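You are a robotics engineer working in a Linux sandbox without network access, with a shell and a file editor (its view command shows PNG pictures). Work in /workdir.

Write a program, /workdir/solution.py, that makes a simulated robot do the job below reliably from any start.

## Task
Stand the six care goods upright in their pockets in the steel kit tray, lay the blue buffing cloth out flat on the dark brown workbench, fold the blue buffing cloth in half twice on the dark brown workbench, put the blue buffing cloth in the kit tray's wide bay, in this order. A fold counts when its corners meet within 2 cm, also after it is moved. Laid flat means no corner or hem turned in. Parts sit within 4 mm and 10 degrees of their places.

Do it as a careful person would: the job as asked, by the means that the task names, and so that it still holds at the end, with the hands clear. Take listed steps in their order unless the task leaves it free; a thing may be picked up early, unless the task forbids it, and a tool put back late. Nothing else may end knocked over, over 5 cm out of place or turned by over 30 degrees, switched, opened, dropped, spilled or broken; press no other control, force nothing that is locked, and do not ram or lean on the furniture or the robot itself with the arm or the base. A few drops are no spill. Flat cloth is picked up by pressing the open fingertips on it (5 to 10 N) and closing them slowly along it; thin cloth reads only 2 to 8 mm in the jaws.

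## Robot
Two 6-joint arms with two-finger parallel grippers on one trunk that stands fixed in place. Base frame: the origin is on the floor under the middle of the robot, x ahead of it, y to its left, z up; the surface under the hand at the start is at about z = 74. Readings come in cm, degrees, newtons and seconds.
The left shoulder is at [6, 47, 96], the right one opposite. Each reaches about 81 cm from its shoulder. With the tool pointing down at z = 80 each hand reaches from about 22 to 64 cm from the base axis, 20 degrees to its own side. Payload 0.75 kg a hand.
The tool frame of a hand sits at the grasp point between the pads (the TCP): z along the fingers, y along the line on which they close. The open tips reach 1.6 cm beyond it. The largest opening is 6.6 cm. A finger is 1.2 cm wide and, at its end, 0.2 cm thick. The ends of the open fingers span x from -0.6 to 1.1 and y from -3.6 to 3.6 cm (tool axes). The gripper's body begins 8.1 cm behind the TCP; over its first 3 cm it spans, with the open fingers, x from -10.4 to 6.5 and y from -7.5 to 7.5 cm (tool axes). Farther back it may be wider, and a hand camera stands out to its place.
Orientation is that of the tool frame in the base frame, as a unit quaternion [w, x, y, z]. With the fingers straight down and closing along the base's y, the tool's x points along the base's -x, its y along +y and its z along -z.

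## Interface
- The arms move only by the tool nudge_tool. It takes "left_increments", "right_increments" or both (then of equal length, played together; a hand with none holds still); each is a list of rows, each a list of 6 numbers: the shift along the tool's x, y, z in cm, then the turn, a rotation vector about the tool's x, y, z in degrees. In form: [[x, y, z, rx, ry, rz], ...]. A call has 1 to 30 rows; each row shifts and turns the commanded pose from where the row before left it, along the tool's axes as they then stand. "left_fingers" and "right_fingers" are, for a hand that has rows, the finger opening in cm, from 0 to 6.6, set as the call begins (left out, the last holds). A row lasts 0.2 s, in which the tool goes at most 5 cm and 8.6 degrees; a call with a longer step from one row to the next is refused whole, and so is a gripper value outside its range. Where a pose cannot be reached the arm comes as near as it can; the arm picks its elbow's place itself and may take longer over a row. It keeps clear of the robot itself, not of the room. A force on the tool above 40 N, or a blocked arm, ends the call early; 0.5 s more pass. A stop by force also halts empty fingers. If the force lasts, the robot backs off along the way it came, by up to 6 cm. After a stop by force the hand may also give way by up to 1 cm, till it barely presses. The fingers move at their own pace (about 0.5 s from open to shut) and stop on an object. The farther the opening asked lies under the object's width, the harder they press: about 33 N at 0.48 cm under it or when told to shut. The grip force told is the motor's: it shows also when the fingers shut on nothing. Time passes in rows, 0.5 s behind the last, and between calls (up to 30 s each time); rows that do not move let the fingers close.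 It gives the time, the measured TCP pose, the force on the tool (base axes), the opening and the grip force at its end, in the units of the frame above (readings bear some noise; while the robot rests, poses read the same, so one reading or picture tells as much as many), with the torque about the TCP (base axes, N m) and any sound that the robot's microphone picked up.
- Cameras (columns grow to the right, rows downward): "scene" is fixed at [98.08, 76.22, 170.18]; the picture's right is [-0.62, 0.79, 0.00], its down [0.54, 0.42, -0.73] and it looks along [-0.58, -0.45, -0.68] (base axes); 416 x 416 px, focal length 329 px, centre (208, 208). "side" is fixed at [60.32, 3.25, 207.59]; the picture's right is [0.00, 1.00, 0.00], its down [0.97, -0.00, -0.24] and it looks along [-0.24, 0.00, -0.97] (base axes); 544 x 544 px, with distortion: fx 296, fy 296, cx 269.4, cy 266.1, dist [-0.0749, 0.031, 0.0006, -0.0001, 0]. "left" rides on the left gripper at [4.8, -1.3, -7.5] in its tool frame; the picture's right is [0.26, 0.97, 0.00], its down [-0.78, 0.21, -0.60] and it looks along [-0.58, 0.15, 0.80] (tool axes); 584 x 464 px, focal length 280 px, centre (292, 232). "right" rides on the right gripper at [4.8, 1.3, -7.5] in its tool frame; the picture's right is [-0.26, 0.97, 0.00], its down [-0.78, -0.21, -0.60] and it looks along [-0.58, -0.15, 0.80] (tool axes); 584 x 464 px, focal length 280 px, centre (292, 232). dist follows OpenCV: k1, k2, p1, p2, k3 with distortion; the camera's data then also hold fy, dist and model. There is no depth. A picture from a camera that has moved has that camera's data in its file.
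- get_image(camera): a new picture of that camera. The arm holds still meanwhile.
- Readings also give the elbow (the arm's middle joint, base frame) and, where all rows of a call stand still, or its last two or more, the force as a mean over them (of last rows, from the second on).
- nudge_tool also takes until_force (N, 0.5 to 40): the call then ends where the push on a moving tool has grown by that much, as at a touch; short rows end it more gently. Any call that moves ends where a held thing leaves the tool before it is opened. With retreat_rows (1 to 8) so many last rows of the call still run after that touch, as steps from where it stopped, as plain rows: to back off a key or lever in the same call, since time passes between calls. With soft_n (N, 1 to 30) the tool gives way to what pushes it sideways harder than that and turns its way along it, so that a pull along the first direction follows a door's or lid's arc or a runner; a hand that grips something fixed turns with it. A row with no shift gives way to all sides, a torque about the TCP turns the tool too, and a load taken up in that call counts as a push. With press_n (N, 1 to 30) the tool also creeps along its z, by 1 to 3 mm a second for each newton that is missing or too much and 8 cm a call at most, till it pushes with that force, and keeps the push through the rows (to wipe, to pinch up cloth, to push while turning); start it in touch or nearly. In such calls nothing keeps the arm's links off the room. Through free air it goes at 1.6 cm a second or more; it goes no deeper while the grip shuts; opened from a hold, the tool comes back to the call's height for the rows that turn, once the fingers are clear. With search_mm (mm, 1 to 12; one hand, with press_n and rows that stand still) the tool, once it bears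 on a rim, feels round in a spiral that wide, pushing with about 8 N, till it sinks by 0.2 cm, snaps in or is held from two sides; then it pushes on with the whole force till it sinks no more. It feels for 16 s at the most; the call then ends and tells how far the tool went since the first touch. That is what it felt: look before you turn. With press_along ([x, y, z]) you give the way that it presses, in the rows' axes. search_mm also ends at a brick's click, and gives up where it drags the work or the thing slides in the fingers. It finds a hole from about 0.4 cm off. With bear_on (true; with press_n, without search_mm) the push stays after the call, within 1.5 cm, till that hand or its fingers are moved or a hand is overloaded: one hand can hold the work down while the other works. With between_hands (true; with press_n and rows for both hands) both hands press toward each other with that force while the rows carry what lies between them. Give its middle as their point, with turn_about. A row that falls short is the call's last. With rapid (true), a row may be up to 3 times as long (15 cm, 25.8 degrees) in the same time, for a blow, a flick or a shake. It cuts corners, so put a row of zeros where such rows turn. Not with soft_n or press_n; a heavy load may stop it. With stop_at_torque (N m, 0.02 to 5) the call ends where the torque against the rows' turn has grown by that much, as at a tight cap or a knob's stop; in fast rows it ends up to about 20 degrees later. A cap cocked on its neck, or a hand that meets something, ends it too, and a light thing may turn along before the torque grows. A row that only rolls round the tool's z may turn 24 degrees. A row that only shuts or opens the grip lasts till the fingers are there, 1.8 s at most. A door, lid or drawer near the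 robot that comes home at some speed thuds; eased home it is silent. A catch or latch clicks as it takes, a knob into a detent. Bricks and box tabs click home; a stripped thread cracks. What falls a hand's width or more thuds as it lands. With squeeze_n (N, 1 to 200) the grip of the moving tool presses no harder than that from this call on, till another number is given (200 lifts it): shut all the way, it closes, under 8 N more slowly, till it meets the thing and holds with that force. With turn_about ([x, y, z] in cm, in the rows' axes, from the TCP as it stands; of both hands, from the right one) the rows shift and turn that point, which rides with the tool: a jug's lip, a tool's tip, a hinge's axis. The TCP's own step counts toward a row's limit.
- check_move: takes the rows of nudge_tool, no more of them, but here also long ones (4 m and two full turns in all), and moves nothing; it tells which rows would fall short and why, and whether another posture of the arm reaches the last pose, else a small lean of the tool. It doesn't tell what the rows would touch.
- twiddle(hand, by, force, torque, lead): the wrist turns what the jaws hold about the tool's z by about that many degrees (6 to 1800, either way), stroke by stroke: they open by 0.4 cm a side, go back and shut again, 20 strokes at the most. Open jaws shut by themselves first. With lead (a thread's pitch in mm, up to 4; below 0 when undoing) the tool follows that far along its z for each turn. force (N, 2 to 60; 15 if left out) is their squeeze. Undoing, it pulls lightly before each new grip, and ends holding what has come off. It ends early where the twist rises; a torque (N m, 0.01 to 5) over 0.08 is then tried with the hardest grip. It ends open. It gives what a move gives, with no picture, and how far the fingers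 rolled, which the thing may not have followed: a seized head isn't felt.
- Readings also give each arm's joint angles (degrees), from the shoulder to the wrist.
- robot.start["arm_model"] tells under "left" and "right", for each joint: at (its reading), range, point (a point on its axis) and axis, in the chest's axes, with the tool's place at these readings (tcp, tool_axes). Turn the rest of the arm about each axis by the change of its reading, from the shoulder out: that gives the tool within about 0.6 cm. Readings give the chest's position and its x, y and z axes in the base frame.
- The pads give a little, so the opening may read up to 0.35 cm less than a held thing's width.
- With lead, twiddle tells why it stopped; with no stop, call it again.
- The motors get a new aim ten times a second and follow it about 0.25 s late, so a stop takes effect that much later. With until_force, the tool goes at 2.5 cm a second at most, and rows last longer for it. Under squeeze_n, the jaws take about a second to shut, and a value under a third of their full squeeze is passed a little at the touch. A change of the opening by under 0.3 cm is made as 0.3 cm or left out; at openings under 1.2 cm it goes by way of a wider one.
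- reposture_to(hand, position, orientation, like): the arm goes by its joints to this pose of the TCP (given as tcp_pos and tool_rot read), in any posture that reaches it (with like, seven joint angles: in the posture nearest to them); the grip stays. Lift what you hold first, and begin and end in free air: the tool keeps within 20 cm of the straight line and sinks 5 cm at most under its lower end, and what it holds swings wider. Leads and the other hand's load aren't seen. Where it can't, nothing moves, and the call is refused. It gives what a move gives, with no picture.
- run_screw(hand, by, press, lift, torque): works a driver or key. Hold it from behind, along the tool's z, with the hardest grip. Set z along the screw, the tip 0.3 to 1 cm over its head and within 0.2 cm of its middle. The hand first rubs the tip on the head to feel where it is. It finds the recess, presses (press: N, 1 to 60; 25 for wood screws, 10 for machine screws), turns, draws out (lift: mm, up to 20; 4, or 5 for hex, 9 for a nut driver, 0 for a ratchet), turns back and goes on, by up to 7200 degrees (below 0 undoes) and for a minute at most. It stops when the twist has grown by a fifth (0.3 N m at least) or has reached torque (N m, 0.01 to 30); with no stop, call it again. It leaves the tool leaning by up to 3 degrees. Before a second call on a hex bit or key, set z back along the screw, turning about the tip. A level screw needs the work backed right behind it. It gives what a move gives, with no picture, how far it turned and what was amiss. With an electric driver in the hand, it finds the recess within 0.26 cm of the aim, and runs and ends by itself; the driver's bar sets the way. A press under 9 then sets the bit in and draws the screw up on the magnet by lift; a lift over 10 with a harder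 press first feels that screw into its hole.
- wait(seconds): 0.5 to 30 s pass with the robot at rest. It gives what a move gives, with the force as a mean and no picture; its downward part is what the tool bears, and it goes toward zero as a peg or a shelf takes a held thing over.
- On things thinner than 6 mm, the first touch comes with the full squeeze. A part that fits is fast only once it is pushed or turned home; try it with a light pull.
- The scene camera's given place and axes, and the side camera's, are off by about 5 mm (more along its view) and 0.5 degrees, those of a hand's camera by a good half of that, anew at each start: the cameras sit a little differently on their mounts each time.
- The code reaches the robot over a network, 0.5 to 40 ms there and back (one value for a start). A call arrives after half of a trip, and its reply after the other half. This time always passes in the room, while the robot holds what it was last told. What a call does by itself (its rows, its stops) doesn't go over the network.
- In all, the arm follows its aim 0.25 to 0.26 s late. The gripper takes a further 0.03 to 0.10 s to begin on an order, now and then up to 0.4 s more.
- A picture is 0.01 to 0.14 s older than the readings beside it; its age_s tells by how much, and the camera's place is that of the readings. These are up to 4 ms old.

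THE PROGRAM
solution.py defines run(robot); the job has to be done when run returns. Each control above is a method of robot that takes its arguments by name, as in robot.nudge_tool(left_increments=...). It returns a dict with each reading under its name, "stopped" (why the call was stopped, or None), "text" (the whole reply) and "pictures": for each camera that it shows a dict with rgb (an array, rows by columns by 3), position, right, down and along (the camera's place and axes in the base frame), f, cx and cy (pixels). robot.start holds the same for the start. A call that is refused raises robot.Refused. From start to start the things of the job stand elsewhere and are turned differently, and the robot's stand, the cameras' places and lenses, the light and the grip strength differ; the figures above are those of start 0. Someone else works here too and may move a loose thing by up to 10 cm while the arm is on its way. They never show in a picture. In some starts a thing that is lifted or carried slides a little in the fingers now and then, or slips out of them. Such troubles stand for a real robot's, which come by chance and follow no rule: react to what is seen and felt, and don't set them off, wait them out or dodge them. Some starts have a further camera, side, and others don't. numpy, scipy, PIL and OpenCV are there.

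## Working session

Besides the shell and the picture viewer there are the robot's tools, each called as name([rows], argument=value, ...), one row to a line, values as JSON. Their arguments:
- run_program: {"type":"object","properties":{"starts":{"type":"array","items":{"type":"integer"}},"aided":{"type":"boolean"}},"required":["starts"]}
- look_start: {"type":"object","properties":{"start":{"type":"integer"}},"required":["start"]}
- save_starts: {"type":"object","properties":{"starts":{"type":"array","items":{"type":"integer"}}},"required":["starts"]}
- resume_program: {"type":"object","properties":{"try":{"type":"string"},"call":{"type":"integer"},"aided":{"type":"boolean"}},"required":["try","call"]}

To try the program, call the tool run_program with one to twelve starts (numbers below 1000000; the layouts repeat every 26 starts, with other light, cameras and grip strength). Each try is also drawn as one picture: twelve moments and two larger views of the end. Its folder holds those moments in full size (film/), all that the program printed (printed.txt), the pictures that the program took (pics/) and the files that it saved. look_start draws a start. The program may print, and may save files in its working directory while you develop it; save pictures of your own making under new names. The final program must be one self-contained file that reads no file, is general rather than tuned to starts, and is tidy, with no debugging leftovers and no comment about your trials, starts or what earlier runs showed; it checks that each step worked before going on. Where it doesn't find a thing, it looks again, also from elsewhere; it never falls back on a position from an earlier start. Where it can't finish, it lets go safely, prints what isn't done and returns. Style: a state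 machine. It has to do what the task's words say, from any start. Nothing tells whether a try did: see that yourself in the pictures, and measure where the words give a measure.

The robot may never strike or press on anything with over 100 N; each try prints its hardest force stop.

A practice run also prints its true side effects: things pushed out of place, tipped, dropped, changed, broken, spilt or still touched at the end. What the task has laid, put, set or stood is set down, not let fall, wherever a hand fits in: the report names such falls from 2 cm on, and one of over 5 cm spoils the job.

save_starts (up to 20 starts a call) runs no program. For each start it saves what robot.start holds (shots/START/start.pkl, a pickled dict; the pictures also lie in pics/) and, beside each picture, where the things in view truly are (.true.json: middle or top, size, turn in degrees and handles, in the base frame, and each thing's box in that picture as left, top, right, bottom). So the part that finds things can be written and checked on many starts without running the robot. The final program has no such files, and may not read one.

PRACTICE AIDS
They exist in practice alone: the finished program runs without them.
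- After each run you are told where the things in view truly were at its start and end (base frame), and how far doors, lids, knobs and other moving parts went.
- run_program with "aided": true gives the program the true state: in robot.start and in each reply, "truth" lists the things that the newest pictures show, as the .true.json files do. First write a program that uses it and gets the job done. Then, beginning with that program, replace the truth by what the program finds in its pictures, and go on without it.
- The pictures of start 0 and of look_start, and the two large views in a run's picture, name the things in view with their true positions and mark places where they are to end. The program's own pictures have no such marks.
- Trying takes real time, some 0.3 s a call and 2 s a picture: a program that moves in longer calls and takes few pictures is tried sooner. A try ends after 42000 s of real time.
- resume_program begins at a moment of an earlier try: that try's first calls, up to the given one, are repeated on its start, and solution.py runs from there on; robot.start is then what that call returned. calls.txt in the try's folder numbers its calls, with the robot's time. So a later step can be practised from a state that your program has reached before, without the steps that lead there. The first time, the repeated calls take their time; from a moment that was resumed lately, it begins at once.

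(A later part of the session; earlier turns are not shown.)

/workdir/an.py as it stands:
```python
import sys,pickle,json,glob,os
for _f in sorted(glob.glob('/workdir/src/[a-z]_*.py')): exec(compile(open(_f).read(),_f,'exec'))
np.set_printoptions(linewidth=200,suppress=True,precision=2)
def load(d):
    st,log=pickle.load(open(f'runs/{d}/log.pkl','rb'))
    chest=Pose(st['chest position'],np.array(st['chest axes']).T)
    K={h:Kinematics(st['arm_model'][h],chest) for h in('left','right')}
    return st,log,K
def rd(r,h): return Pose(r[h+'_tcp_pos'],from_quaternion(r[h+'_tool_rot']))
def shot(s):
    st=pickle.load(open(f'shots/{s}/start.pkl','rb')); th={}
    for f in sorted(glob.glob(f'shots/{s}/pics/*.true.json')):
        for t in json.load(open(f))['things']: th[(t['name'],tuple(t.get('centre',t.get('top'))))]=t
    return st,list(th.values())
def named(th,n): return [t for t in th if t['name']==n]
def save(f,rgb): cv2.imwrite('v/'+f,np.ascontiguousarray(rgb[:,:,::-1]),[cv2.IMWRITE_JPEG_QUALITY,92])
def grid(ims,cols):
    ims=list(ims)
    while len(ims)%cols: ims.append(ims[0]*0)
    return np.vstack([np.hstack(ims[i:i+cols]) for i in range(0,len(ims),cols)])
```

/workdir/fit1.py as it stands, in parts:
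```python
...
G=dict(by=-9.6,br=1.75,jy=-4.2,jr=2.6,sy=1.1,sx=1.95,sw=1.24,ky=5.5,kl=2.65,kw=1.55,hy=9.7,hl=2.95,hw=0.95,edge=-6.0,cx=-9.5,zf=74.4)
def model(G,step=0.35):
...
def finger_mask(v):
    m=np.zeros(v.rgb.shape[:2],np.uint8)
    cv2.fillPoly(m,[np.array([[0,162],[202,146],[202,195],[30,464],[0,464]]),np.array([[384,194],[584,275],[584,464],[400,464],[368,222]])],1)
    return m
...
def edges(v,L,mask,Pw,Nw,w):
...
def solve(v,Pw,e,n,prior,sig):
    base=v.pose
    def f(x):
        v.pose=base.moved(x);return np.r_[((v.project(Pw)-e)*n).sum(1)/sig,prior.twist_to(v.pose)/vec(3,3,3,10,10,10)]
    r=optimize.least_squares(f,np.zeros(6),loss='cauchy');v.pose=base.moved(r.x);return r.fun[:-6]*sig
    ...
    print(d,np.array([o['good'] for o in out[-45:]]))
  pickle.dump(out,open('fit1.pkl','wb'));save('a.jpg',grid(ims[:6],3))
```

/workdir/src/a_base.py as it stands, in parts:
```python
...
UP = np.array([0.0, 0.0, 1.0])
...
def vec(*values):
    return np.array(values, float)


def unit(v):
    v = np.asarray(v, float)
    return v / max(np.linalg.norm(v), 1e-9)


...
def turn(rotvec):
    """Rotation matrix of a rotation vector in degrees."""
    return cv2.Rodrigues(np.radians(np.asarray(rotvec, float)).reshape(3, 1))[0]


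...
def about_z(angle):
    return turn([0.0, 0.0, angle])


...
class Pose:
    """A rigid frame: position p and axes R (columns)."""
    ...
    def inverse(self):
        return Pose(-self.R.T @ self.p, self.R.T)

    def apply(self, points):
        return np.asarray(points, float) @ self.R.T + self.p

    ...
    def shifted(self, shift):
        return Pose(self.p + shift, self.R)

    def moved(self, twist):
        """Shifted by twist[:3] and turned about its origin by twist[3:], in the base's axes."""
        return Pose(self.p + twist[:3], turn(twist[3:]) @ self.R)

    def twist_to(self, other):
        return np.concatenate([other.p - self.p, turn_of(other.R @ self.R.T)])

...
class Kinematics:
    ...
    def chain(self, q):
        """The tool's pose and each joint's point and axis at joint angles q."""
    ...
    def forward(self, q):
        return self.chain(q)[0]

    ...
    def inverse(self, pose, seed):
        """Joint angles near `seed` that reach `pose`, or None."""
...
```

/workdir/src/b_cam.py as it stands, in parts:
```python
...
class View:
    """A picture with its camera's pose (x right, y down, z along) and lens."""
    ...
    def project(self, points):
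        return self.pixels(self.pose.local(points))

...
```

View /workdir/v/a.jpg

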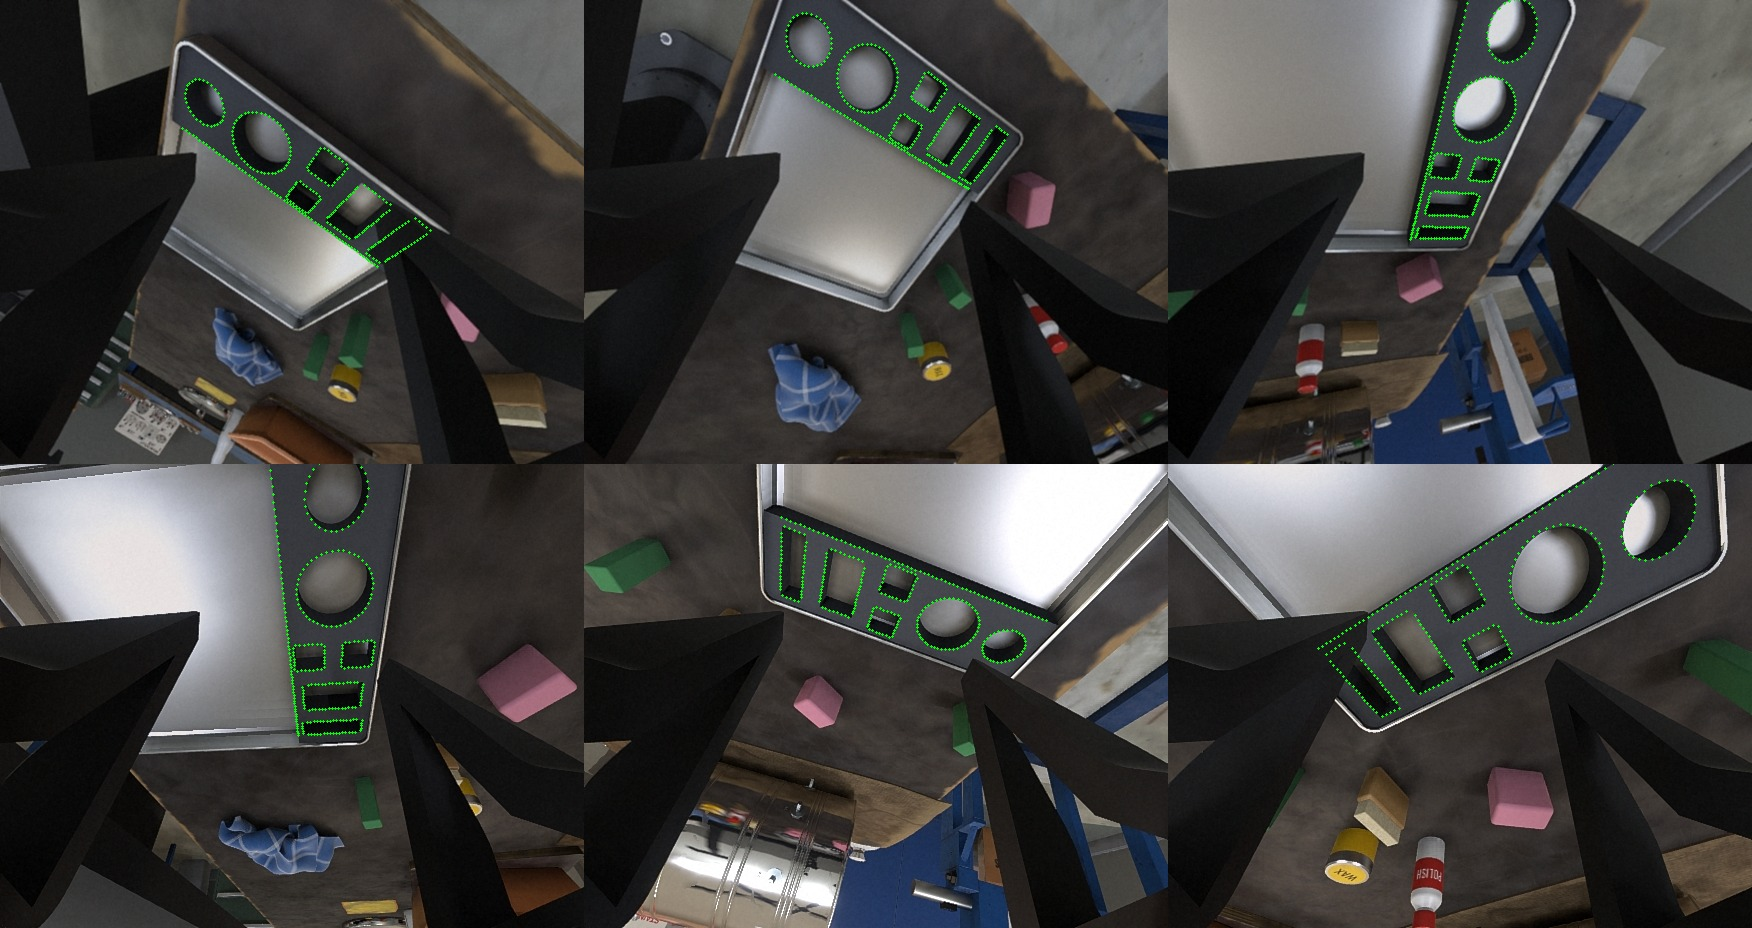

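```bash
cd /workdir; cat > fit2.py <<'E'
from fit1 import *
out=pickle.load(open('fit1.pkl','rb'))
free=['br','jy','jr','sy','sx','sw','ky','kl','kw','hl','hw','edge']
vs=[]
for o in out:
    v=View(o['pic']);v.prior=v.pose;v.pose=Pose(*o['pose']);v.T=Pose(*o['T']);v.mask=finger_mask(v);v.L=cv2.GaussianBlur(np.log(v.rgb.astype(np.float32).mean(2)+8),(0,0),0.7);vs.append(v)
for it in range(4):
    P,N,ID=model(G);dP=[]
    for k in free:
        g=dict(G);g[k]+=0.01;dP.append((model(g)[0]-P)/0.01)
    H=np.zeros((len(free),)*2);b=np.zeros(len(free));allr=[]
    for v,o in zip(vs,out):
        Pw=v.T.apply(P);Nw=N@v.T.R.T
        e,n,ok=edges(v,v.L,v.mask,Pw,Nw,3);r=solve(v,Pw[ok],e[ok],n[ok],v.prior,0.4);allr.append(r)
        f=lambda Q:((v.project(Q)-e)*n).sum(1)[ok]
        A=np.array([(f(Pw+0.01*d@v.T.R.T)-r)/0.01 for d in dP]).T
        base=v.pose;B=[]
        for i in range(6):
            v.pose=base.moved(np.eye(6)[i]*0.01);B.append((f(Pw)-r)/0.01)
        v.pose=base;B=np.array(B).T;w=1/(1+(r/0.4)**2)
        A=A*w[:,None]**.5;B=B*w[:,None]**.5;rr=r*w**.5
        o['info']=B.T@B/0.4**2;o['pose']=(v.pose.p,v.pose.R)
        A=A-B@np.linalg.lstsq(B,A,rcond=None)[0];H+=A.T@A;b+=A.T@rr
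    dx=-np.linalg.solve(H,b)
    for k,x in zip(free,dx):G[k]+=x
    allr=np.concatenate(allr);print({k:round(float(G[k]),3) for k in G},np.median(abs(allr)))
pickle.dump(out,open('fit2.pkl','wb'))
for v,o in list(zip(vs,out))[::5]:
    print(o['d'],np.array(o['r']['left_joint angles']),v.prior.twist_to(v.pose),np.sqrt(np.diag(np.linalg.inv(o['info']))))
E
time python3 fit2.py
```

```text
{'by': -9.6, 'br': 1.714, 'jy': -4.175, 'jr': 2.521, 'sy': 1.149, 'sx': 1.914, 'sw': 1.221, 'ky': 5.477, 'kl': 2.627, 'kw': 1.525, 'hy': 9.7, 'hl': 2.926, 'hw': 0.921, 'edge': -5.988, 'cx': -9.5, 'zf': 74.4} 0.2295767201114025
{'by': -9.6, 'br': 1.712, 'jy': -4.173, 'jr': 2.515, 'sy': 1.153, 'sx': 1.91, 'sw': 1.22, 'ky': 5.474, 'kl': 2.626, 'kw': 1.524, 'hy': 9.7, 'hl': 2.924, 'hw': 0.918, 'edge': -5.985, 'cx': -9.5, 'zf': 74.4} 0.08437879234529093
{'by': -9.6, 'br': 1.712, 'jy': -4.172, 'jr': 2.514, 'sy': 1.154, 'sx': 1.909, 'sw': 1.22, 'ky': 5.474, 'kl': 2.626, 'kw': 1.523, 'hy': 9.7, 'hl': 2.924, 'hw': 0.917, 'edge': -5.985, 'cx': -9.5, 'zf': 74.4} 0.08339799827150972
{'by': -9.6, 'br': 1.712, 'jy': -4.172, 'jr': 2.514, 'sy': 1.155, 'sx': 1.909, 'sw': 1.219, 'ky': 5.474, 'kl': 2.626, 'kw': 1.523, 'hy': 9.7, 'hl': 2.923, 'hw': 0.917, 'edge': -5.984, 'cx': -9.5, 'zf': 74.4} 0.0842893654253707
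004_start0 [18.  33.4  0.  82.8 -0.2 97.7 11.2] [-1.08  0.01 -0.88 -1.25 -3.3  -2.29] [0.04 0.09 0.02 0.27 0.09 0.04]
004_start0 [ 25.7   1.6   0.  114.3   0.2  65.3  39.8] [-0.75 -0.18 -0.55 -0.98 -3.43 -2.59] [0.05 0.09 0.05 0.23 0.11 0.05]
004_start0 [ 18.6   3.7   0.  116.5   0.3  61.   94.4] [-0.74 -0.24 -0.28 -0.75 -3.26 -2.59] [0.04 0.08 0.03 0.22 0.1  0.03]
004_start0 [ 21.5  -1.8   0.  124.1   0.2  58.9  -0.3] [-0.5  -0.25 -0.69 -0.32 -3.48 -2.56] [0.03 0.1  0.03 0.26 0.1  0.03]
004_start0 [ 11.5 -11.3   0.  123.    0.1  68.8 -76.3] [-0.15 -0.09 -0.43 -0.11 -3.53 -2.45] [0.07 0.1  0.05 0.21 0.13 0.06]
004_start0 [ 22.2   5.9   0.  117.1   0.3  57.8  39.5] [-0.7  -0.13 -0.54 -0.87 -3.4  -2.69] [0.03 0.06 0.03 0.19 0.09 0.04]
004_start0 [ 16.1   3.5   0.  126.3  -0.5  50.3 -99.1] [-0.19 -0.4  -0.26 -0.3  -3.41 -2.61] [0.02 0.04 0.02 0.13 0.07 0.03]
004_start0 [ 12.8 -32.9   0.  149.2  -2.5  47.1 -62.2] [-0.03  0.06 -0.23  0.01 -3.55 -2.49] [0.04 0.06 0.07 0.16 0.11 0.06]
004_start0 [-23.4 -39.3   0.  140.   18.6  75.9 -83.8] [-0.22  0.64 -0.4   2.28 -2.96 -1.05] [0.08 0.1  0.13 0.2  0.15 0.11]
004_start3 [ 11.5  14.6   0.  100.3 -19.5  72.  -15. ] [ 0.42 -0.06  0.37  2.72  1.73 -1.44] [0.09 0.05 0.05 0.11 0.23 0.05]
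004_start3 [-2.  22.2  0.  93.4  0.2 65.  80.1] [-0.06 -0.51 -0.16  2.81  2.3  -2.31] [0.11 0.03 0.03 0.1  0.33 0.03]
004_start3 [-29.6 -11.6   0.  128.9  26.1  51.9 -85.9] [ 0.41 -0.56 -0.08  1.12  2.36 -3.55] [0.05 0.08 0.07 0.11 0.13 0.1 ]
004_start3 [ 5.  23.1  0.  68.7 -0.1 89.4 66. ] [-0.14 -0.21 -0.35  3.14  1.41 -1.36] [0.28 0.09 0.06 0.17 0.5  0.05]
004_start3 [ -46.4   22.2    0.    87.6   27.5   87.3 -136.9] [ 0.24 -0.86 -0.03  0.09  2.46 -2.61] [0.06 0.03 0.11 0.11 0.17 0.07]
004_start3 [ -26.7   42.2    0.    44.7   12.5  114.1 -114.9] [ 0.33 -0.94  0.24  1.56  2.9  -1.47] [0.13 0.04 0.08 0.12 0.27 0.05]
004_start3 [ 3.5 18.9  0.  85.8 -1.  74.4 81.5] [-0.02 -0.17 -0.41  3.04  2.09 -2.06] [0.18 0.07 0.07 0.18 0.4  0.05]
004_start3 [ -1.6   9.4   0.  107.7  -1.6  57.   35.8] [ 0.18 -0.2  -0.18  2.54  1.94 -1.58] [0.07 0.04 0.04 0.09 0.19 0.04]
004_start3 [ 13.1  22.7   0.   95.6 -17.2  63.4  58.3] [ 0.2   0.05 -0.09  3.32  1.6  -2.14] [0.06 0.02 0.03 0.07 0.19 0.04]
004_start11 [ 39.   50.9   0.   51.   11.9 110.4  33.1] [-0.21 -0.77 -0.04  5.4  -3.13  0.72] [0.03 0.06 0.02 0.18 0.08 0.04]
004_start11 [51.5 21.7  0.  86.1  0.4 73.4 65.3] [-0.18 -0.58 -0.04  3.29 -2.95  1.04] [0.05 0.08 0.04 0.2  0.11 0.05]
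004_start11 [ 46.6  19.8   0.   93.6   0.3  68.  122.3] [ 0.26 -0.57  0.08  3.28 -2.28  0.74] [0.04 0.06 0.03 0.16 0.08 0.04]
004_start11 [ 37.8   5.9   0.  118.2   4.3  51.3 -75.8] [-0.13  0.2   0.68  2.92 -1.98  0.22] [0.05 0.05 0.04 0.15 0.1  0.07]
004_start11 [47.8 20.1  0.  96.6  0.5 65.1 38.4] [-0.29 -0.38  0.09  3.38 -2.73  0.54] [0.04 0.12 0.05 0.34 0.14 0.04]
004_start11 [51.3  9.3  0.  93.2  0.2 78.8 50.7] [-0.36 -0.69 -0.11  3.66 -3.4   1.26] [0.08 0.23 0.06 0.45 0.16 0.05]
004_start11 [ 48.6  23.2   0.   78.3   0.1  79.9 163.4] [ 0.43 -0.43  0.31  3.05 -2.55  1.49] [0.07 0.1  0.05 0.21 0.12 0.06]
004_start11 [ 47.8  16.9   0.  101.8   0.5  62.2 -17.7] [-0.39 -0.14  0.43  3.4  -3.01  0.49] [0.04 0.12 0.03 0.33 0.11 0.03]
004_start11 [ 44.2  34.2   0.   78.3   2.   75.6 125.6] [ 0.34 -0.5  -0.    3.64 -2.39  0.84] [0.02 0.03 0.02 0.1  0.06 0.04]
real	0m6.884s
user	0m6.353s
sys	0m0.582s
```

```bash
cd /workdir; cat > fit3.py <<'E'
from an import *
out=pickle.load(open('fit2.pkl','rb'))
for d in('004_start0','004_start3','004_start11'):
    st,log,K=load(d);k=K['left'];O=[o for o in out if o['d']==d]
    D=[]
    for o in O:
        v=View(o['pic']);tool=rd(o['r'],'left');M=tool.inverse()@v.pose
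        q=k.inverse(tool,np.array(o['r']['left_joint angles'])[k.used])
        D.append((q,M,Pose(*o['pose']),np.linalg.cholesky(np.linalg.inv(np.linalg.inv(o['info'])*0.25+np.diag([.01,.01,.01,.03,.03,.03])**2)).T,Pose(*o['T']),v.pose))
    M=D[0][1];print('mount',M.p,np.std([x[1].p for x in D],0))
    def torque(q):
        tool,pts,ax=k.chain(q)
        ms=[(0.8,(pts[1]+pts[2])/2,1),(0.6,(pts[2]+pts[4])/2,2),(0.9,pts[4]+(tool.p-pts[4])*0.42-tool.R[:,0]*1.0,5)]
        return np.array([sum(np.cross(c-pts[i],-9.81*m*UP)@ax[i] for m,c,j in ms if j>=i) for i in range(6)])/100
    TAU=[torque(x[0]) for x in D]
    def pred(x,i,mode):
        q,M,_,_,T,_=D[i];tau=TAU[i]
        dq=x[:6]+x[15:21]*tau+x[21:27]*np.tanh(tau/0.05)
        C=k.forward(q+dq)@M@Pose(x[6:9],turn(x[9:12]))
        C=C.shifted(x[27:30]);
        B=Pose(k.shoulder,np.eye(3));C=B@Pose([0,0,0],turn(x[30:33]))@B.inverse()@C
        T2=Pose(T.p+vec(x[12],x[13],0),T.R@about_z(x[14]))
        return T@T2.inverse()@C
    for mode,sig in dict(off=[5]*6+[.3]*3+[.3]*3+[.03,.03,.3]+[1e-4]*18,
        grav=[5]*6+[.3]*3+[.3]*3+[.03,.03,.3]+[3]*6+[1e-4]*12,
        gravback=[5]*6+[.3]*3+[.3]*3+[.03,.03,.3]+[3]*6+[1]*6+[1e-4]*6,
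        shift=[5]*6+[.3]*3+[.3]*3+[.03,.03,.3]+[1e-4]*12+[5]*3+[1e-4]*3,
        shiftgrav=[5]*6+[.3]*3+[.3]*3+[.03,.03,.3]+[3]*6+[1e-4]*6+[5]*3+[1e-4]*3,
        all=[5]*6+[.3]*3+[.3]*3+[.03,.03,.3]+[3]*6+[1]*6+[5]*6).items():
        sig=np.array(sig)
        f=lambda y:np.r_[np.concatenate([D[i][3]@D[i][2].twist_to(pred(y*sig,i,mode)) for i in range(len(D))]),y]
        r=optimize.least_squares(f,np.zeros(33),max_nfev=8);x=r.x*sig
        E=np.array([D[i][2].twist_to(pred(x,i,mode)) for i in range(len(D))])
        print(d,mode,'chi',round(np.sqrt(np.mean(r.fun**2)),2),'rms',E.std(0),'\n    dq',x[:6],'cam',x[6:12],'tray',x[12:15],'grav',x[15:21],'back',x[21:27],'base',x[27:])
E
time python3 fit3.py
```

```text
mount [ 4.77 -1.25 -7.45] [0.02 0.02 0.02]
004_start0 off chi 2.72 rms [0.06 0.1  0.05 0.2  0.1  0.08] 
    dq [ 1.27 -0.01  0.06 -0.67 -3.45 -1.47] cam [ 0.03 -0.2   0.23 -0.01  0.01  0.05] tray [ 0.88 -0.51 -0.6 ] grav [-0.  0. -0.  0. -0.  0.] back [-0. -0.  0. -0. -0.  0.] base [-0.  0.  0.  0.  0. -0.]
004_start0 grav chi 2.66 rms [0.05 0.1  0.05 0.2  0.1  0.08] 
    dq [ 1.26 -0.01  0.27 -0.66 -3.47 -1.46] cam [ 0.03 -0.2   0.22 -0.01  0.01  0.07] tray [ 0.87 -0.5  -0.6 ] grav [ 0.   -0.   -0.06  0.07 -0.13  0.69] back [ 0. -0.  0. -0. -0. -0.] base [-0.  0.  0.  0.  0.  0.]
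004_start0 gravback chi 2.64 rms [0.05 0.1  0.05 0.2  0.1  0.08] 
    dq [ 1.25  0.04  0.28 -0.65 -3.46 -1.47] cam [ 0.03 -0.2   0.22 -0.    0.02  0.06] tray [ 0.87 -0.5  -0.59] grav [ 0.    0.   -0.07  0.28 -0.02 -1.4 ] back [ 0.   -0.06  0.02 -0.05 -0.03  0.12] base [-0.  0.  0.  0.  0. -0.]
004_start0 shift chi 1.73 rms [0.05 0.09 0.06 0.19 0.1  0.08] 
    dq [ 0.76  0.13 -0.02 -0.68 -3.5  -1.37] cam [ 0.03 -0.25  0.31 -0.    0.01  0.06] tray [ 0. -0.  0.] grav [-0. -0. -0.  0. -0.  0.] back [-0. -0.  0.  0. -0.  0.] base [-1.13  0.23  0.13  0.    0.   -0.  ]
004_start0 shiftgrav chi 1.56 rms [0.05 0.08 0.05 0.18 0.1  0.08] 
    dq [ 0.7   0.52 -0.05 -0.66 -3.51 -1.47] cam [ 0.03 -0.29  0.38 -0.02  0.03  0.05] tray [ 0. -0.  0.] grav [-0.   -0.05 -0.05  0.05  0.01  1.19] back [-0. -0. -0. -0. -0.  0.] base [-1.23  0.23  0.22  0.    0.    0.  ]
004_start0 all chi 1.52 rms [0.05 0.08 0.05 0.19 0.09 0.07] 
    dq [ 0.35  0.32 -0.04 -0.67 -3.47 -1.49] cam [ 0.03 -0.29  0.36 -0.03  0.04  0.03] tray [ 0. -0.  0.] grav [ 0.   -0.05 -0.05 -0.09  0.04 -2.02] back [ 0.   -0.02 -0.   -0.02 -0.02  0.16] base [-1.23  0.22  0.19  0.07  0.19 -0.35]
mount [ 4.82 -1.28 -7.41] [0.02 0.02 0.01]
004_start3 off chi 6.29 rms [0.11 0.09 0.09 0.27 0.29 0.38] 
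    dq [ 1.31 -0.19  0.16 -2.59  1.98 -0.66] cam [-0.03 -0.09  0.25 -0.32  0.1  -0.18] tray [-0.49 -0.03 -0.69] grav [-0. -0. -0.  0. -0.  0.] back [-0.  0.  0.  0.  0.  0.] base [0. 0. 0. 0. 0. 0.]
004_start3 grav chi 6.27 rms [0.1  0.09 0.1  0.26 0.28 0.38] 
    dq [ 1.29 -0.24  0.25 -2.56  2.03 -0.62] cam [-0.04 -0.11  0.27 -0.34  0.11 -0.16] tray [-0.5  -0.04 -0.64] grav [ 0.    0.   -0.03  0.21  0.12  2.32] back [-0.  0.  0.  0.  0. -0.] base [ 0.  0.  0.  0.  0. -0.]
004_start3 gravback chi 6.27 rms [0.1  0.09 0.1  0.26 0.28 0.38] 
    dq [ 1.29 -0.22  0.25 -2.56  2.03 -0.63] cam [-0.04 -0.11  0.27 -0.34  0.11 -0.16] tray [-0.5  -0.04 -0.64] grav [-0.    0.   -0.03  0.22  0.02 -4.23] back [ 0.   -0.01  0.01 -0.    0.02  0.37] base [0. 0. 0. 0. 0. 0.]
004_start3 shift chi 6.2 rms [0.11 0.09 0.09 0.27 0.28 0.38] 
    dq [ 0.59 -0.1   0.24 -2.59  1.87 -0.7 ] cam [-0.03 -0.11  0.26 -0.32  0.12 -0.19] tray [-0. -0.  0.] grav [-0. -0.  0.  0. -0. -0.] back [0. 0. 0. 0. 0. 0.] base [ 0.57 -0.41  0.14  0.    0.   -0.  ]
004_start3 shiftgrav chi 6.13 rms [0.1  0.08 0.09 0.24 0.28 0.39] 
    dq [ 0.61  0.09  0.12 -2.56  1.81 -0.65] cam [-0.04 -0.22  0.4  -0.4   0.11 -0.15] tray [-0.  0.  0.] grav [-0.   -0.01  0.05  0.64  0.35  1.53] back [ 0.  0.  0. -0.  0.  0.] base [ 0.59 -0.38  0.41  0.    0.   -0.  ]
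004_start3 all chi 5.71 rms [0.12 0.09 0.12 0.22 0.32 0.37] 
    dq [ 0.26 -1.13  0.42 -2.43  1.99 -0.6 ] cam [ 0.01 -0.14  0.23 -0.46 -0.09 -0.09] tray [-0.  0. -0.] grav [ 0.   -0.01 -0.07 -0.59 -0.14 -0.02] back [-0.   -0.05  0.02  0.01  0.02  0.05] base [ 0.66 -0.45  0.27  0.25  1.4  -0.27]
mount [ 4.79 -1.3  -7.45] [0.02 0.02 0.02]
004_start11 off chi 3.37 rms [0.08 0.1  0.14 0.23 0.13 0.11] 
    dq [ 1.12  0.29 -0.1  -3.89  0.25  2.74] cam [-0.15 -0.03 -0.65 -0.32  0.49  0.12] tray [-0.05  0.04 -0.49] grav [-0.  0. -0. -0.  0. -0.] back [-0.  0. -0. -0.  0. -0.] base [ 0. -0. -0.  0. -0.  0.]
004_start11 grav chi 3.18 rms [0.08 0.09 0.13 0.2  0.12 0.1 ] 
    dq [ 1.11  0.45 -0.19 -3.92  0.31  2.76] cam [-0.14 -0.02 -0.64 -0.28  0.48  0.18] tray [ 0.02 -0.   -0.52] grav [ 0.   -0.01 -0.03 -0.46  0.38 -0.89] back [-0.  0. -0.  0.  0. -0.] base [-0.  0. -0.  0. -0. -0.]
004_start11 gravback chi 3.17 rms [0.08 0.09 0.13 0.2  0.12 0.1 ] 
    dq [ 1.11  0.44 -0.17 -3.92  0.31  2.76] cam [-0.15 -0.02 -0.64 -0.29  0.48  0.18] tray [ 0.02 -0.   -0.51] grav [ 0.   -0.01 -0.04 -0.47  0.24  2.66] back [-0.    0.01 -0.    0.01  0.03 -0.2 ] base [-0.  0. -0.  0. -0. -0.]
004_start11 shift chi 3.36 rms [0.08 0.1  0.14 0.23 0.13 0.11] 
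    dq [ 0.62  0.27 -0.1  -3.89  0.26  2.74] cam [-0.15 -0.02 -0.66 -0.33  0.49  0.12] tray [0. 0. 0.] grav [ 0.  0. -0. -0.  0. -0.] back [ 0.  0.  0. -0.  0. -0.] base [-0.12 -0.3  -0.02  0.   -0.    0.  ]
004_start11 shiftgrav chi 3.17 rms [0.08 0.09 0.13 0.19 0.12 0.1 ] 
    dq [ 0.59  0.33 -0.14 -3.92  0.36  2.77] cam [-0.14  0.02 -0.69 -0.26  0.48  0.19] tray [0. 0. 0.] grav [-0.    0.   -0.05 -0.56  0.28 -0.6 ] back [-0. -0. -0.  0.  0. -0.] base [-0.2  -0.27 -0.11  0.   -0.   -0.  ]
004_start11 all chi 1.3 rms [0.04 0.05 0.05 0.13 0.08 0.06] 
    dq [ 0.34  1.01  0.03 -3.55  0.15  2.83] cam [-0.12  0.06 -0.67 -0.15  0.32  0.21] tray [0. 0. 0.] grav [-0.   -0.02 -0.05  0.04 -0.04  1.78] back [ 0.    0.04  0.   -0.02  0.03 -0.08] base [-0.14 -0.32  0.14  0.32 -0.81 -0.34]
real	0m44.901s
user	0m54.789s
sys	0m0.202s
```

```bash
cd /workdir; cat > fit3.py <<'E'
from an import *
out=pickle.load(open('fit2.pkl','rb'))
for d in('004_start0','004_start3','004_start11'):
    st,log,K=load(d);k=K['left'];O=[o for o in out if o['d']==d]
    D=[]
    for o in O:
        v=View(o['pic']);tool=rd(o['r'],'left');M=tool.inverse()@v.pose
        q=k.inverse(tool,np.array(o['r']['left_joint angles'])[k.used])
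        D.append((q,M,Pose(*o['pose']),np.linalg.cholesky(np.linalg.inv(np.linalg.inv(o['info'])*0.25+np.diag([.01,.01,.01,.03,.03,.03])**2)).T,Pose(*o['T']),v.pose))
    def torque(q):
        tool,pts,ax=k.chain(q)
        ms=[(0.8,(pts[1]+pts[2])/2,1),(0.6,(pts[2]+pts[4])/2,2),(0.9,pts[4]+(tool.p-pts[4])*0.42-tool.R[:,0]*1.0,5)]
        return np.array([sum(np.cross(c-pts[i],-9.81*m*UP)@ax[i] for m,c,j in ms if j>=i) for i in range(6)])/100
    # linear bases about the read pose
    def basis(x):
        q,M,C,W,T,C0=x;tool,pts,ax=k.chain(q);tau=torque(q);B={}
        rot=lambda a,p:np.r_[np.radians(np.cross(a,C0.p-p)),a]
        tr=lambda a:np.r_[a,0,0,0]
        B['off']=([rot(ax[i],pts[i]) for i in range(6)],5)
        B['cam']=([tr(tool.R[:,i]) for i in range(3)]+[rot(tool.R[:,i],C0.p) for i in range(3)],.3)
        B['tray']=([tr(vec(.03,0,0)),tr(vec(0,.03,0)),.3*rot(UP,T.p)],1)
        B['grav']=([rot(ax[i],pts[i])*tau[i] for i in (1,2,3,4)],1)
        B['back']=([rot(ax[i],pts[i])*np.tanh(tau[i]/.03) for i in (1,2,3,4)],1)
        B['shift']=([tr(e) for e in np.eye(3)],3)
        B['tilt']=([rot(e,pts[1]) for e in np.eye(3)[:2]],3)
        B['len']=([tr(unit(pts[2]-pts[1])),tr(unit(pts[4]-pts[2])),tr(ax[1]),tr(np.cross(ax[1],UP)),tr(UP)],3)
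        B['attcp']=([rot(ax[i],tool.p) for i in (3,4)],5)
        B['gain']=([rot(ax[i],pts[i])*(q[i]-k.at[i])/50 for i in range(6)],2)
        return B
    Bs=[basis(x) for x in D]
    for mode in ['shift','shift tilt','attcp','len','shift grav','shift back','shift tilt grav','shift gain','attcp grav','attcp shift']:
        keys=['off','cam','tray']+mode.split()
        A=[np.array([c*B[kk][1] for kk in keys for c in B[kk][0]]).T for B in Bs];sig=np.array([Bs[0][kk][1] for kk in keys for c in Bs[0][kk][0]])
        y=[x[5].twist_to(x[2]) for x in D];w=np.ones(len(D))
        for it in range(8):
            H=np.eye(len(sig));b=np.zeros(len(sig))
            for a,yy,x,ww in zip(A,y,D,w): wa=x[3]@a;H+=ww*wa.T@wa;b+=ww*wa.T@(x[3]@yy)
            s=np.linalg.solve(H,b);E=np.array([yy-a@s for a,yy in zip(A,y)]);chi=np.array([np.mean((x[3]@e)**2) for x,e in zip(D,E)]);w=1/(1+chi/4)
        s*=sig
        print(d[4:],mode.ljust(16),'chi',round(np.sqrt(np.median(chi)),2),'out',(chi>16).sum(),'mad',np.median(abs(E),0),'dq',s[:6],'cam',s[6:9],'x',s[15:])
E
time python3 fit3.py
```

```text
start0 shift            chi 1.61 out 0 mad [0.02 0.05 0.04 0.11 0.04 0.05] dq [ 0.77  0.16 -0.06 -0.69 -3.51 -1.41] cam [0.01 0.02 0.37] x [-1.14  0.23  0.12]
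start0 shift tilt       chi 1.62 out 0 mad [0.02 0.05 0.04 0.13 0.04 0.05] dq [ 0.74 -0.1  -0.04 -0.68 -3.48 -1.43] cam [0.02 0.02 0.4 ] x [-1.12  0.21  0.15  0.06  0.24]
start0 attcp            chi 2.14 out 1 mad [0.05 0.06 0.03 0.15 0.05 0.05] dq [ 1.19  0.04  0.19 -0.6  -3.41 -1.72] cam [0.05 0.03 0.21] x [-0.11 -0.2 ]
start0 len              chi 2.67 out 7 mad [0.05 0.06 0.03 0.11 0.06 0.06] dq [ 1.23  0.2  -0.2  -0.65 -3.37 -1.53] cam [ 0.07 -0.01 -0.3 ] x [-0.49  0.02  0.1  -0.55 -0.09]
start0 shift grav       chi 1.52 out 0 mad [0.02 0.05 0.04 0.1  0.07 0.05] dq [ 0.71  0.55 -0.13 -0.67 -3.53 -1.48] cam [0.   0.02 0.43] x [-1.23  0.23  0.21 -0.05 -0.03  0.05 -0.08]
start0 shift back       chi 1.62 out 0 mad [0.02 0.05 0.04 0.12 0.05 0.05] dq [ 0.78  0.21 -0.06 -0.68 -3.5  -1.4 ] cam [0.01 0.02 0.34] x [-1.13  0.24  0.09 -0.06 -0.   -0.01 -0.02]
start0 shift tilt grav  chi 1.43 out 0 mad [0.03 0.05 0.04 0.12 0.06 0.05] dq [ 0.7   0.29 -0.13 -0.68 -3.48 -1.48] cam [0.01 0.03 0.42] x [-1.23  0.22  0.18  0.08  0.24 -0.05 -0.03 -0.19 -0.12]
start0 shift gain       chi 1.54 out 0 mad [0.02 0.05 0.03 0.12 0.06 0.04] dq [ 0.59  0.24 -0.3  -0.66 -3.42 -1.44] cam [-0.    0.03  0.53] x [-1.2   0.24  0.26  0.11 -0.    0.17 -0.14  0.08 -0.01]
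start0 attcp grav       chi 2.48 out 6 mad [0.05 0.07 0.03 0.17 0.08 0.06] dq [ 1.11 -0.3   0.46 -0.57 -3.21 -1.64] cam [0.06 0.02 0.16] x [-0.11 -0.49  0.05 -0.01  0.79 -0.14]
start0 attcp shift      chi 1.69 out 0 mad [0.02 0.05 0.04 0.11 0.04 0.05] dq [ 0.75  0.09 -0.01 -0.69 -3.63 -1.42] cam [0.01 0.02 0.38] x [ 0.    0.15 -1.15  0.22  0.12]
start3 shift            chi 5.56 out 33 mad [0.09 0.04 0.05 0.16 0.21 0.29] dq [ 0.78 -0.11  0.49 -2.58  1.66 -0.38] cam [-0.07 -0.02  0.27] x [ 0.61 -0.21  0.26]
start3 shift tilt       chi 5.42 out 32 mad [0.09 0.05 0.05 0.13 0.21 0.26] dq [ 0.72 -1.12  0.66 -2.43  1.62 -0.39] cam [-0.02 -0.01  0.38] x [ 0.74 -0.24  0.53  0.17  1.15]
start3 attcp            chi 6.1 out 37 mad [0.12 0.05 0.08 0.14 0.37 0.31] dq [ 1.04 -0.89  0.71 -2.21  0.67 -0.43] cam [-0.1  0.   0.5] x [-0.4   1.37]
start3 len              chi 5.3 out 30 mad [0.08 0.05 0.06 0.11 0.24 0.27] dq [ 0.88 -0.47  0.99 -2.65  1.51 -0.68] cam [-0.09  0.01  0.67] x [ 0.04  0.09 -0.26  0.55  0.61]
start3 shift grav       chi 5.56 out 30 mad [0.07 0.06 0.04 0.15 0.24 0.28] dq [ 0.64  1.3  -0.38 -2.58  1.45 -0.54] cam [-0.07 -0.03  0.67] x [ 0.39 -0.33  1.   -0.11  0.14  0.47  0.92]
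start3 shift back       chi 5.67 out 34 mad [0.08 0.04 0.05 0.14 0.22 0.28] dq [ 0.76 -0.07  0.43 -2.59  1.66 -0.4 ] cam [-0.07 -0.02  0.28] x [ 0.59 -0.23  0.28 -0.    0.02 -0.02  0.02]
start3 shift tilt grav  chi 5.36 out 28 mad [0.09 0.04 0.05 0.12 0.19 0.24] dq [ 0.55 -0.92  0.31 -2.52  1.82 -0.58] cam [-0.01 -0.    0.29] x [ 0.53 -0.4   0.44  0.05  1.87 -0.09 -0.08 -1.48 -0.24]
start3 shift gain       chi 5.35 out 29 mad [0.08 0.05 0.05 0.16 0.18 0.19] dq [ 0.75 -0.12  0.46 -2.57  1.77 -0.56] cam [-0.06 -0.01  0.52] x [ 0.69 -0.29  0.45  0.17 -0.1  -0.09 -0.5  -0.19 -0.11]
start3 attcp grav       chi 5.95 out 37 mad [0.12 0.06 0.08 0.18 0.37 0.27] dq [ 1.1  -0.01  0.87 -2.29  1.03 -0.56] cam [-0.11  0.02  0.41] x [-0.36  1.09 -0.07 -0.2  -0.7   0.22]
start3 attcp shift      chi 5.32 out 33 mad [0.08 0.04 0.05 0.13 0.22 0.28] dq [ 0.57 -0.23  0.58 -2.24  1.49 -0.53] cam [-0.07 -0.01  0.28] x [-0.42  0.21  0.6  -0.27  0.23]
start11 shift            chi 3.21 out 13 mad [0.06 0.15 0.1  0.38 0.15 0.06] dq [ 0.61  0.29 -0.07 -3.93  0.07  2.89] cam [ 0.35 -0.24 -0.5 ] x [-0.18 -0.31  0.03]
start11 shift tilt       chi 1.47 out 0 mad [0.02 0.03 0.04 0.08 0.04 0.04] dq [ 0.75  0.83  0.03 -3.5   0.02  2.89] cam [ 0.29 -0.21 -0.63] x [-0.08 -0.34  0.07  0.31 -0.9 ]
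start11 attcp            chi 2.6 out 3 mad [0.04 0.07 0.06 0.2  0.1  0.1 ] dq [ 0.85  0.5  -0.16 -2.94  0.37  2.64] cam [ 0.33 -0.23 -0.63] x [-1.26 -0.31]
start11 len              chi 3.01 out 13 mad [0.05 0.13 0.09 0.37 0.16 0.07] dq [ 0.65  0.3  -0.   -3.99  0.01  2.85] cam [ 0.34 -0.22 -0.35] x [ 0.21  0.14 -0.35 -0.09  0.09]
start11 shift grav       chi 3.43 out 14 mad [0.06 0.15 0.09 0.43 0.17 0.08] dq [ 0.59  0.41 -0.16 -3.91  0.23  2.86] cam [ 0.35 -0.24 -0.48] x [-0.24 -0.25 -0.01 -0.01 -0.06 -0.48  0.49]
start11 shift back       chi 3.4 out 12 mad [0.06 0.15 0.1  0.41 0.15 0.07] dq [ 0.67  0.31 -0.19 -3.91  0.15  2.95] cam [ 0.35 -0.24 -0.47] x [-0.17 -0.25  0.03  0.01 -0.01 -0.03  0.06]
start11 shift tilt grav  chi 1.41 out 0 mad [0.02 0.03 0.03 0.07 0.05 0.04] dq [ 0.7   1.13  0.03 -3.5   0.03  2.84] cam [ 0.29 -0.21 -0.56] x [-0.16 -0.31  0.18  0.32 -0.88 -0.03 -0.05  0.01  0.19]
start11 shift gain       chi 3.39 out 17 mad [0.06 0.17 0.09 0.42 0.16 0.08] dq [ 0.22  0.14 -0.21 -3.9   0.25  2.83] cam [ 0.35 -0.23 -0.38] x [-0.17 -0.3   0.02  0.22  0.19  0.14  0.15 -0.1   0.03]
start11 attcp grav       chi 2.44 out 2 mad [0.03 0.07 0.05 0.2  0.1  0.09] dq [ 0.84  0.55 -0.18 -2.98  0.27  2.63] cam [ 0.33 -0.22 -0.6 ] x [-1.22 -0.15 -0.01 -0.02 -0.36  0.21]
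start11 attcp shift      chi 2.55 out 3 mad [0.04 0.08 0.05 0.18 0.11 0.09] dq [ 0.23  0.54 -0.12 -2.93  0.37  2.66] cam [ 0.33 -0.23 -0.63] x [-1.28 -0.39 -0.11 -0.4   0.06]
real	0m1.282s
user	0m1.322s
sys	0m0.159s
```

```bash
cd /workdir; cat >> fit3.py <<'E'
    if d.endswith('t3'):
        keys=['off','cam','tray','shift','tilt']
        A=[np.array([c*B[kk][1] for kk in keys for c in B[kk][0]]).T for B in Bs]
        H=np.eye(A[0].shape[1]);b=0
        for a,yy,x in zip(A,y,D): wa=x[3]@a/5;H+=wa.T@wa;b=b+wa.T@(x[3]@yy)/5
        s=np.linalg.solve(H,b);prev=None
        for a,yy,x,B in zip(A,y,D,Bs):
            J=np.array(B['off'][0]).T;WJ=x[3]@J
            e=np.linalg.solve(WJ.T@WJ+np.eye(6)/0.5**2,WJ.T@x[3]@(yy-a@s))
            print('Z',e,'dir',np.sign(x[0]-prev).astype(int) if prev is not None else 0,'tau',torque(x[0])[3:],x[0].round(0));prev=x[0]
E
python3 fit3.py | grep ^Z | head -30
```

```text
Z [ 0.04  0.09 -0.28  0.06  0.44  0.06] dir 0 tau [ 0.19 -0.02 -0.02] [ 12.  15. 100. -20.  72. -15.]
Z [ 0.38 -0.16 -0.05 -1.15 -0.05  1.26] dir [-1 -1  1  1 -1 -1] tau [-0.19  0.09 -0.01] [-15.  12. 116.  17.  44. -88.]
Z [-0.14  0.01  0.42  0.3  -0.62 -0.02] dir [ 1 -1 -1 -1  1  1] tau [-0.08  0.01  0.  ] [ -7.  11.  94.   0.  76. -74.]
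Z [-0.07  0.19 -0.4  -0.03  0.5  -0.39] dir [ 1  1 -1  1 -1  1] tau [ 0.02  0.07 -0.  ] [ 3. 19. 89.  0. 73. 17.]
Z [-0.1   0.    0.06  0.1  -0.04 -0.57] dir [ 1  1 -1  1  1  1] tau [ 0.08  0.   -0.  ] [ 7. 20. 78.  0. 83. 80.]
Z [ 0.17 -0.22 -0.14  0.07  0.27 -0.04] dir [-1  1  1 -1 -1  1] tau [ 0.08  0.01 -0.  ] [-2. 22. 93.  0. 65. 80.]
Z [ 0.05 -0.08  0.21 -0.03 -0.28  0.24] dir [-1  1 -1  1  1 -1] tau [-0.26 -0.14  0.02] [-21.  42.  51.  24. 104.  29.]
Z [-0.19 -0.05  0.13  0.14 -0.1  -0.13] dir [ 1 -1  1 -1 -1 -1] tau [-0.08 -0.06  0.  ] [ -12.   14.   95.    0.   73. -112.]
Z [-0.18  0.02 -0.11  0.09  0.19 -0.66] dir [ 1  1 -1  1 -1  1] tau [ 0.08  0.   -0.  ] [-2. 24. 87.  0. 70. 74.]
Z [-0.09  0.09 -0.05  0.21  0.01  0.41] dir [-1 -1  1  1 -1 -1] tau [-0.23 -0.12 -0.  ] [ -20.   19.   97.   14.   70. -119.]
Z [ 0.    0.29 -0.25  0.11  0.16 -0.64] dir [-1 -1  1  1 -1  1] tau [-0.3   0.1  -0.01] [-30. -12. 129.  26.  52. -86.]
Z [-0.07 -0.28  0.39  0.09 -0.2   0.01] dir [ 1  1 -1 -1  1  1] tau [-0.06 -0.2   0.02] [ -0.  38.  71.  -0.  91. -52.]
Z [ 0.21 -0.27  0.58 -0.12 -0.59  0.4 ] dir [-1  1 -1  1  1 -1] tau [-0.24 -0.3   0.04] [-18.  45.  56.  12. 103. -90.]
Z [-0.34  0.39 -0.49  0.4   0.36 -0.8 ] dir [ 1 -1  1 -1 -1  1] tau [-0.03  0.06  0.  ] [ -1.  18.  98.   0.  66. -23.]
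Z [-0.13 -0.12  0.36  0.21 -0.35  0.39] dir [-1  1 -1  1 -1 -1] tau [-0.14 -0.06 -0.01] [ -16.   23.   93.    8.   65. -130.]
Z [-0.06 -0.22  0.26  0.04 -0.18 -0.25] dir [ 1  1 -1 -1  1  1] tau [ 0.08  0.02 -0.  ] [ 5. 23. 69. -0. 89. 66.]
Z [ 0.02 -0.68  0.72  0.22 -0.41  0.15] dir [-1  1 -1 -1  1 -1] tau [ 0.12 -0.2  -0.03] [  1.  46.  53.  -4. 101.  61.]
Z [-0.08  0.09  0.19  0.44 -0.36 -0.26] dir [-1 -1  1  1 -1 -1] tau [-0.26 -0.03 -0.03] [ -20.   17.  114.   33.   42. -150.]
Z [-0.19  0.09  0.34  0.48 -0.7  -0.77] dir [ 1 -1 -1 -1  1  1] tau [-0.09 -0.02  0.  ] [ -9.  13.  93.   0.  74. -97.]
Z [-0.03  0.27 -0.42 -0.02  0.75 -0.43] dir [ 1  1 -1 -1 -1  1] tau [-0.01  0.06  0.  ] [ -1.  23.  91.  -0.  67. -10.]
Z [-0.37  0.19  0.13  0.4  -0.11 -0.56] dir [-1 -1 -1  1  1 -1] tau [-0.37 -0.28 -0.01] [ -46.   22.   88.   28.   87. -137.]
Z [-0.35  0.2  -0.26  0.19  0.55 -0.88] dir [ 1 -1  1  1 -1  1] tau [-0.31  0.06  0.04] [-27.  -8. 124.  31.  62. -24.]
Z [-0.19 -0.04  0.06  0.35 -0.01 -0.14] dir [ 1  1 -1 -1  1 -1] tau [-0.25 -0.1   0.02] [-21.  20.  89.  14.  81. -67.]
Z [-0.14  0.38 -0.68  0.04  0.76 -0.55] dir [ 1  1  1 -1 -1  1] tau [ 0.02  0.07 -0.  ] [ 1. 25. 89.  0. 67. 18.]
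Z [ 0.09 -0.27  0.47  0.04 -0.15  1.13] dir [ 1  1 -1 -1  1 -1] tau [ 0.27 -0.25  0.03] [ 19.  37.  69. -29.  93. -98.]
Z [ 0.28 -0.11  0.26 -0.24 -0.32 -0.08] dir [-1  1 -1  1  1 -1] tau [-0.22 -0.29  0.02] [ -27.   42.   45.   13.  114. -115.]
Z [-0.13  0.12 -0.19  0.17  0.15 -0.48] dir [ 1 -1  1 -1 -1  1] tau [-0.    0.07  0.  ] [-2. 12. 90.  0. 80. -2.]
Z [ 0.02  0.06 -0.37 -0.06  0.46  0.61] dir [ 1  1  1 -1 -1 -1] tau [ 0.05  0.02 -0.  ] [  5.  13.  93. -10.  75. -63.]
Z [-0.09 -0.16  0.35  0.01 -0.37 -0.01] dir [-1  1  1  1 -1 -1] tau [-0.06 -0.06  0.  ] [  -4.   24.   97.   -0.   61. -120.]
Z [-0.09  0.27 -0.36  0.04  0.35 -0.81] dir [-1 -1  1  1 -1  1] tau [-0.14  0.24  0.02] [ -9.   3. 116.  16.  48. -16.]
```

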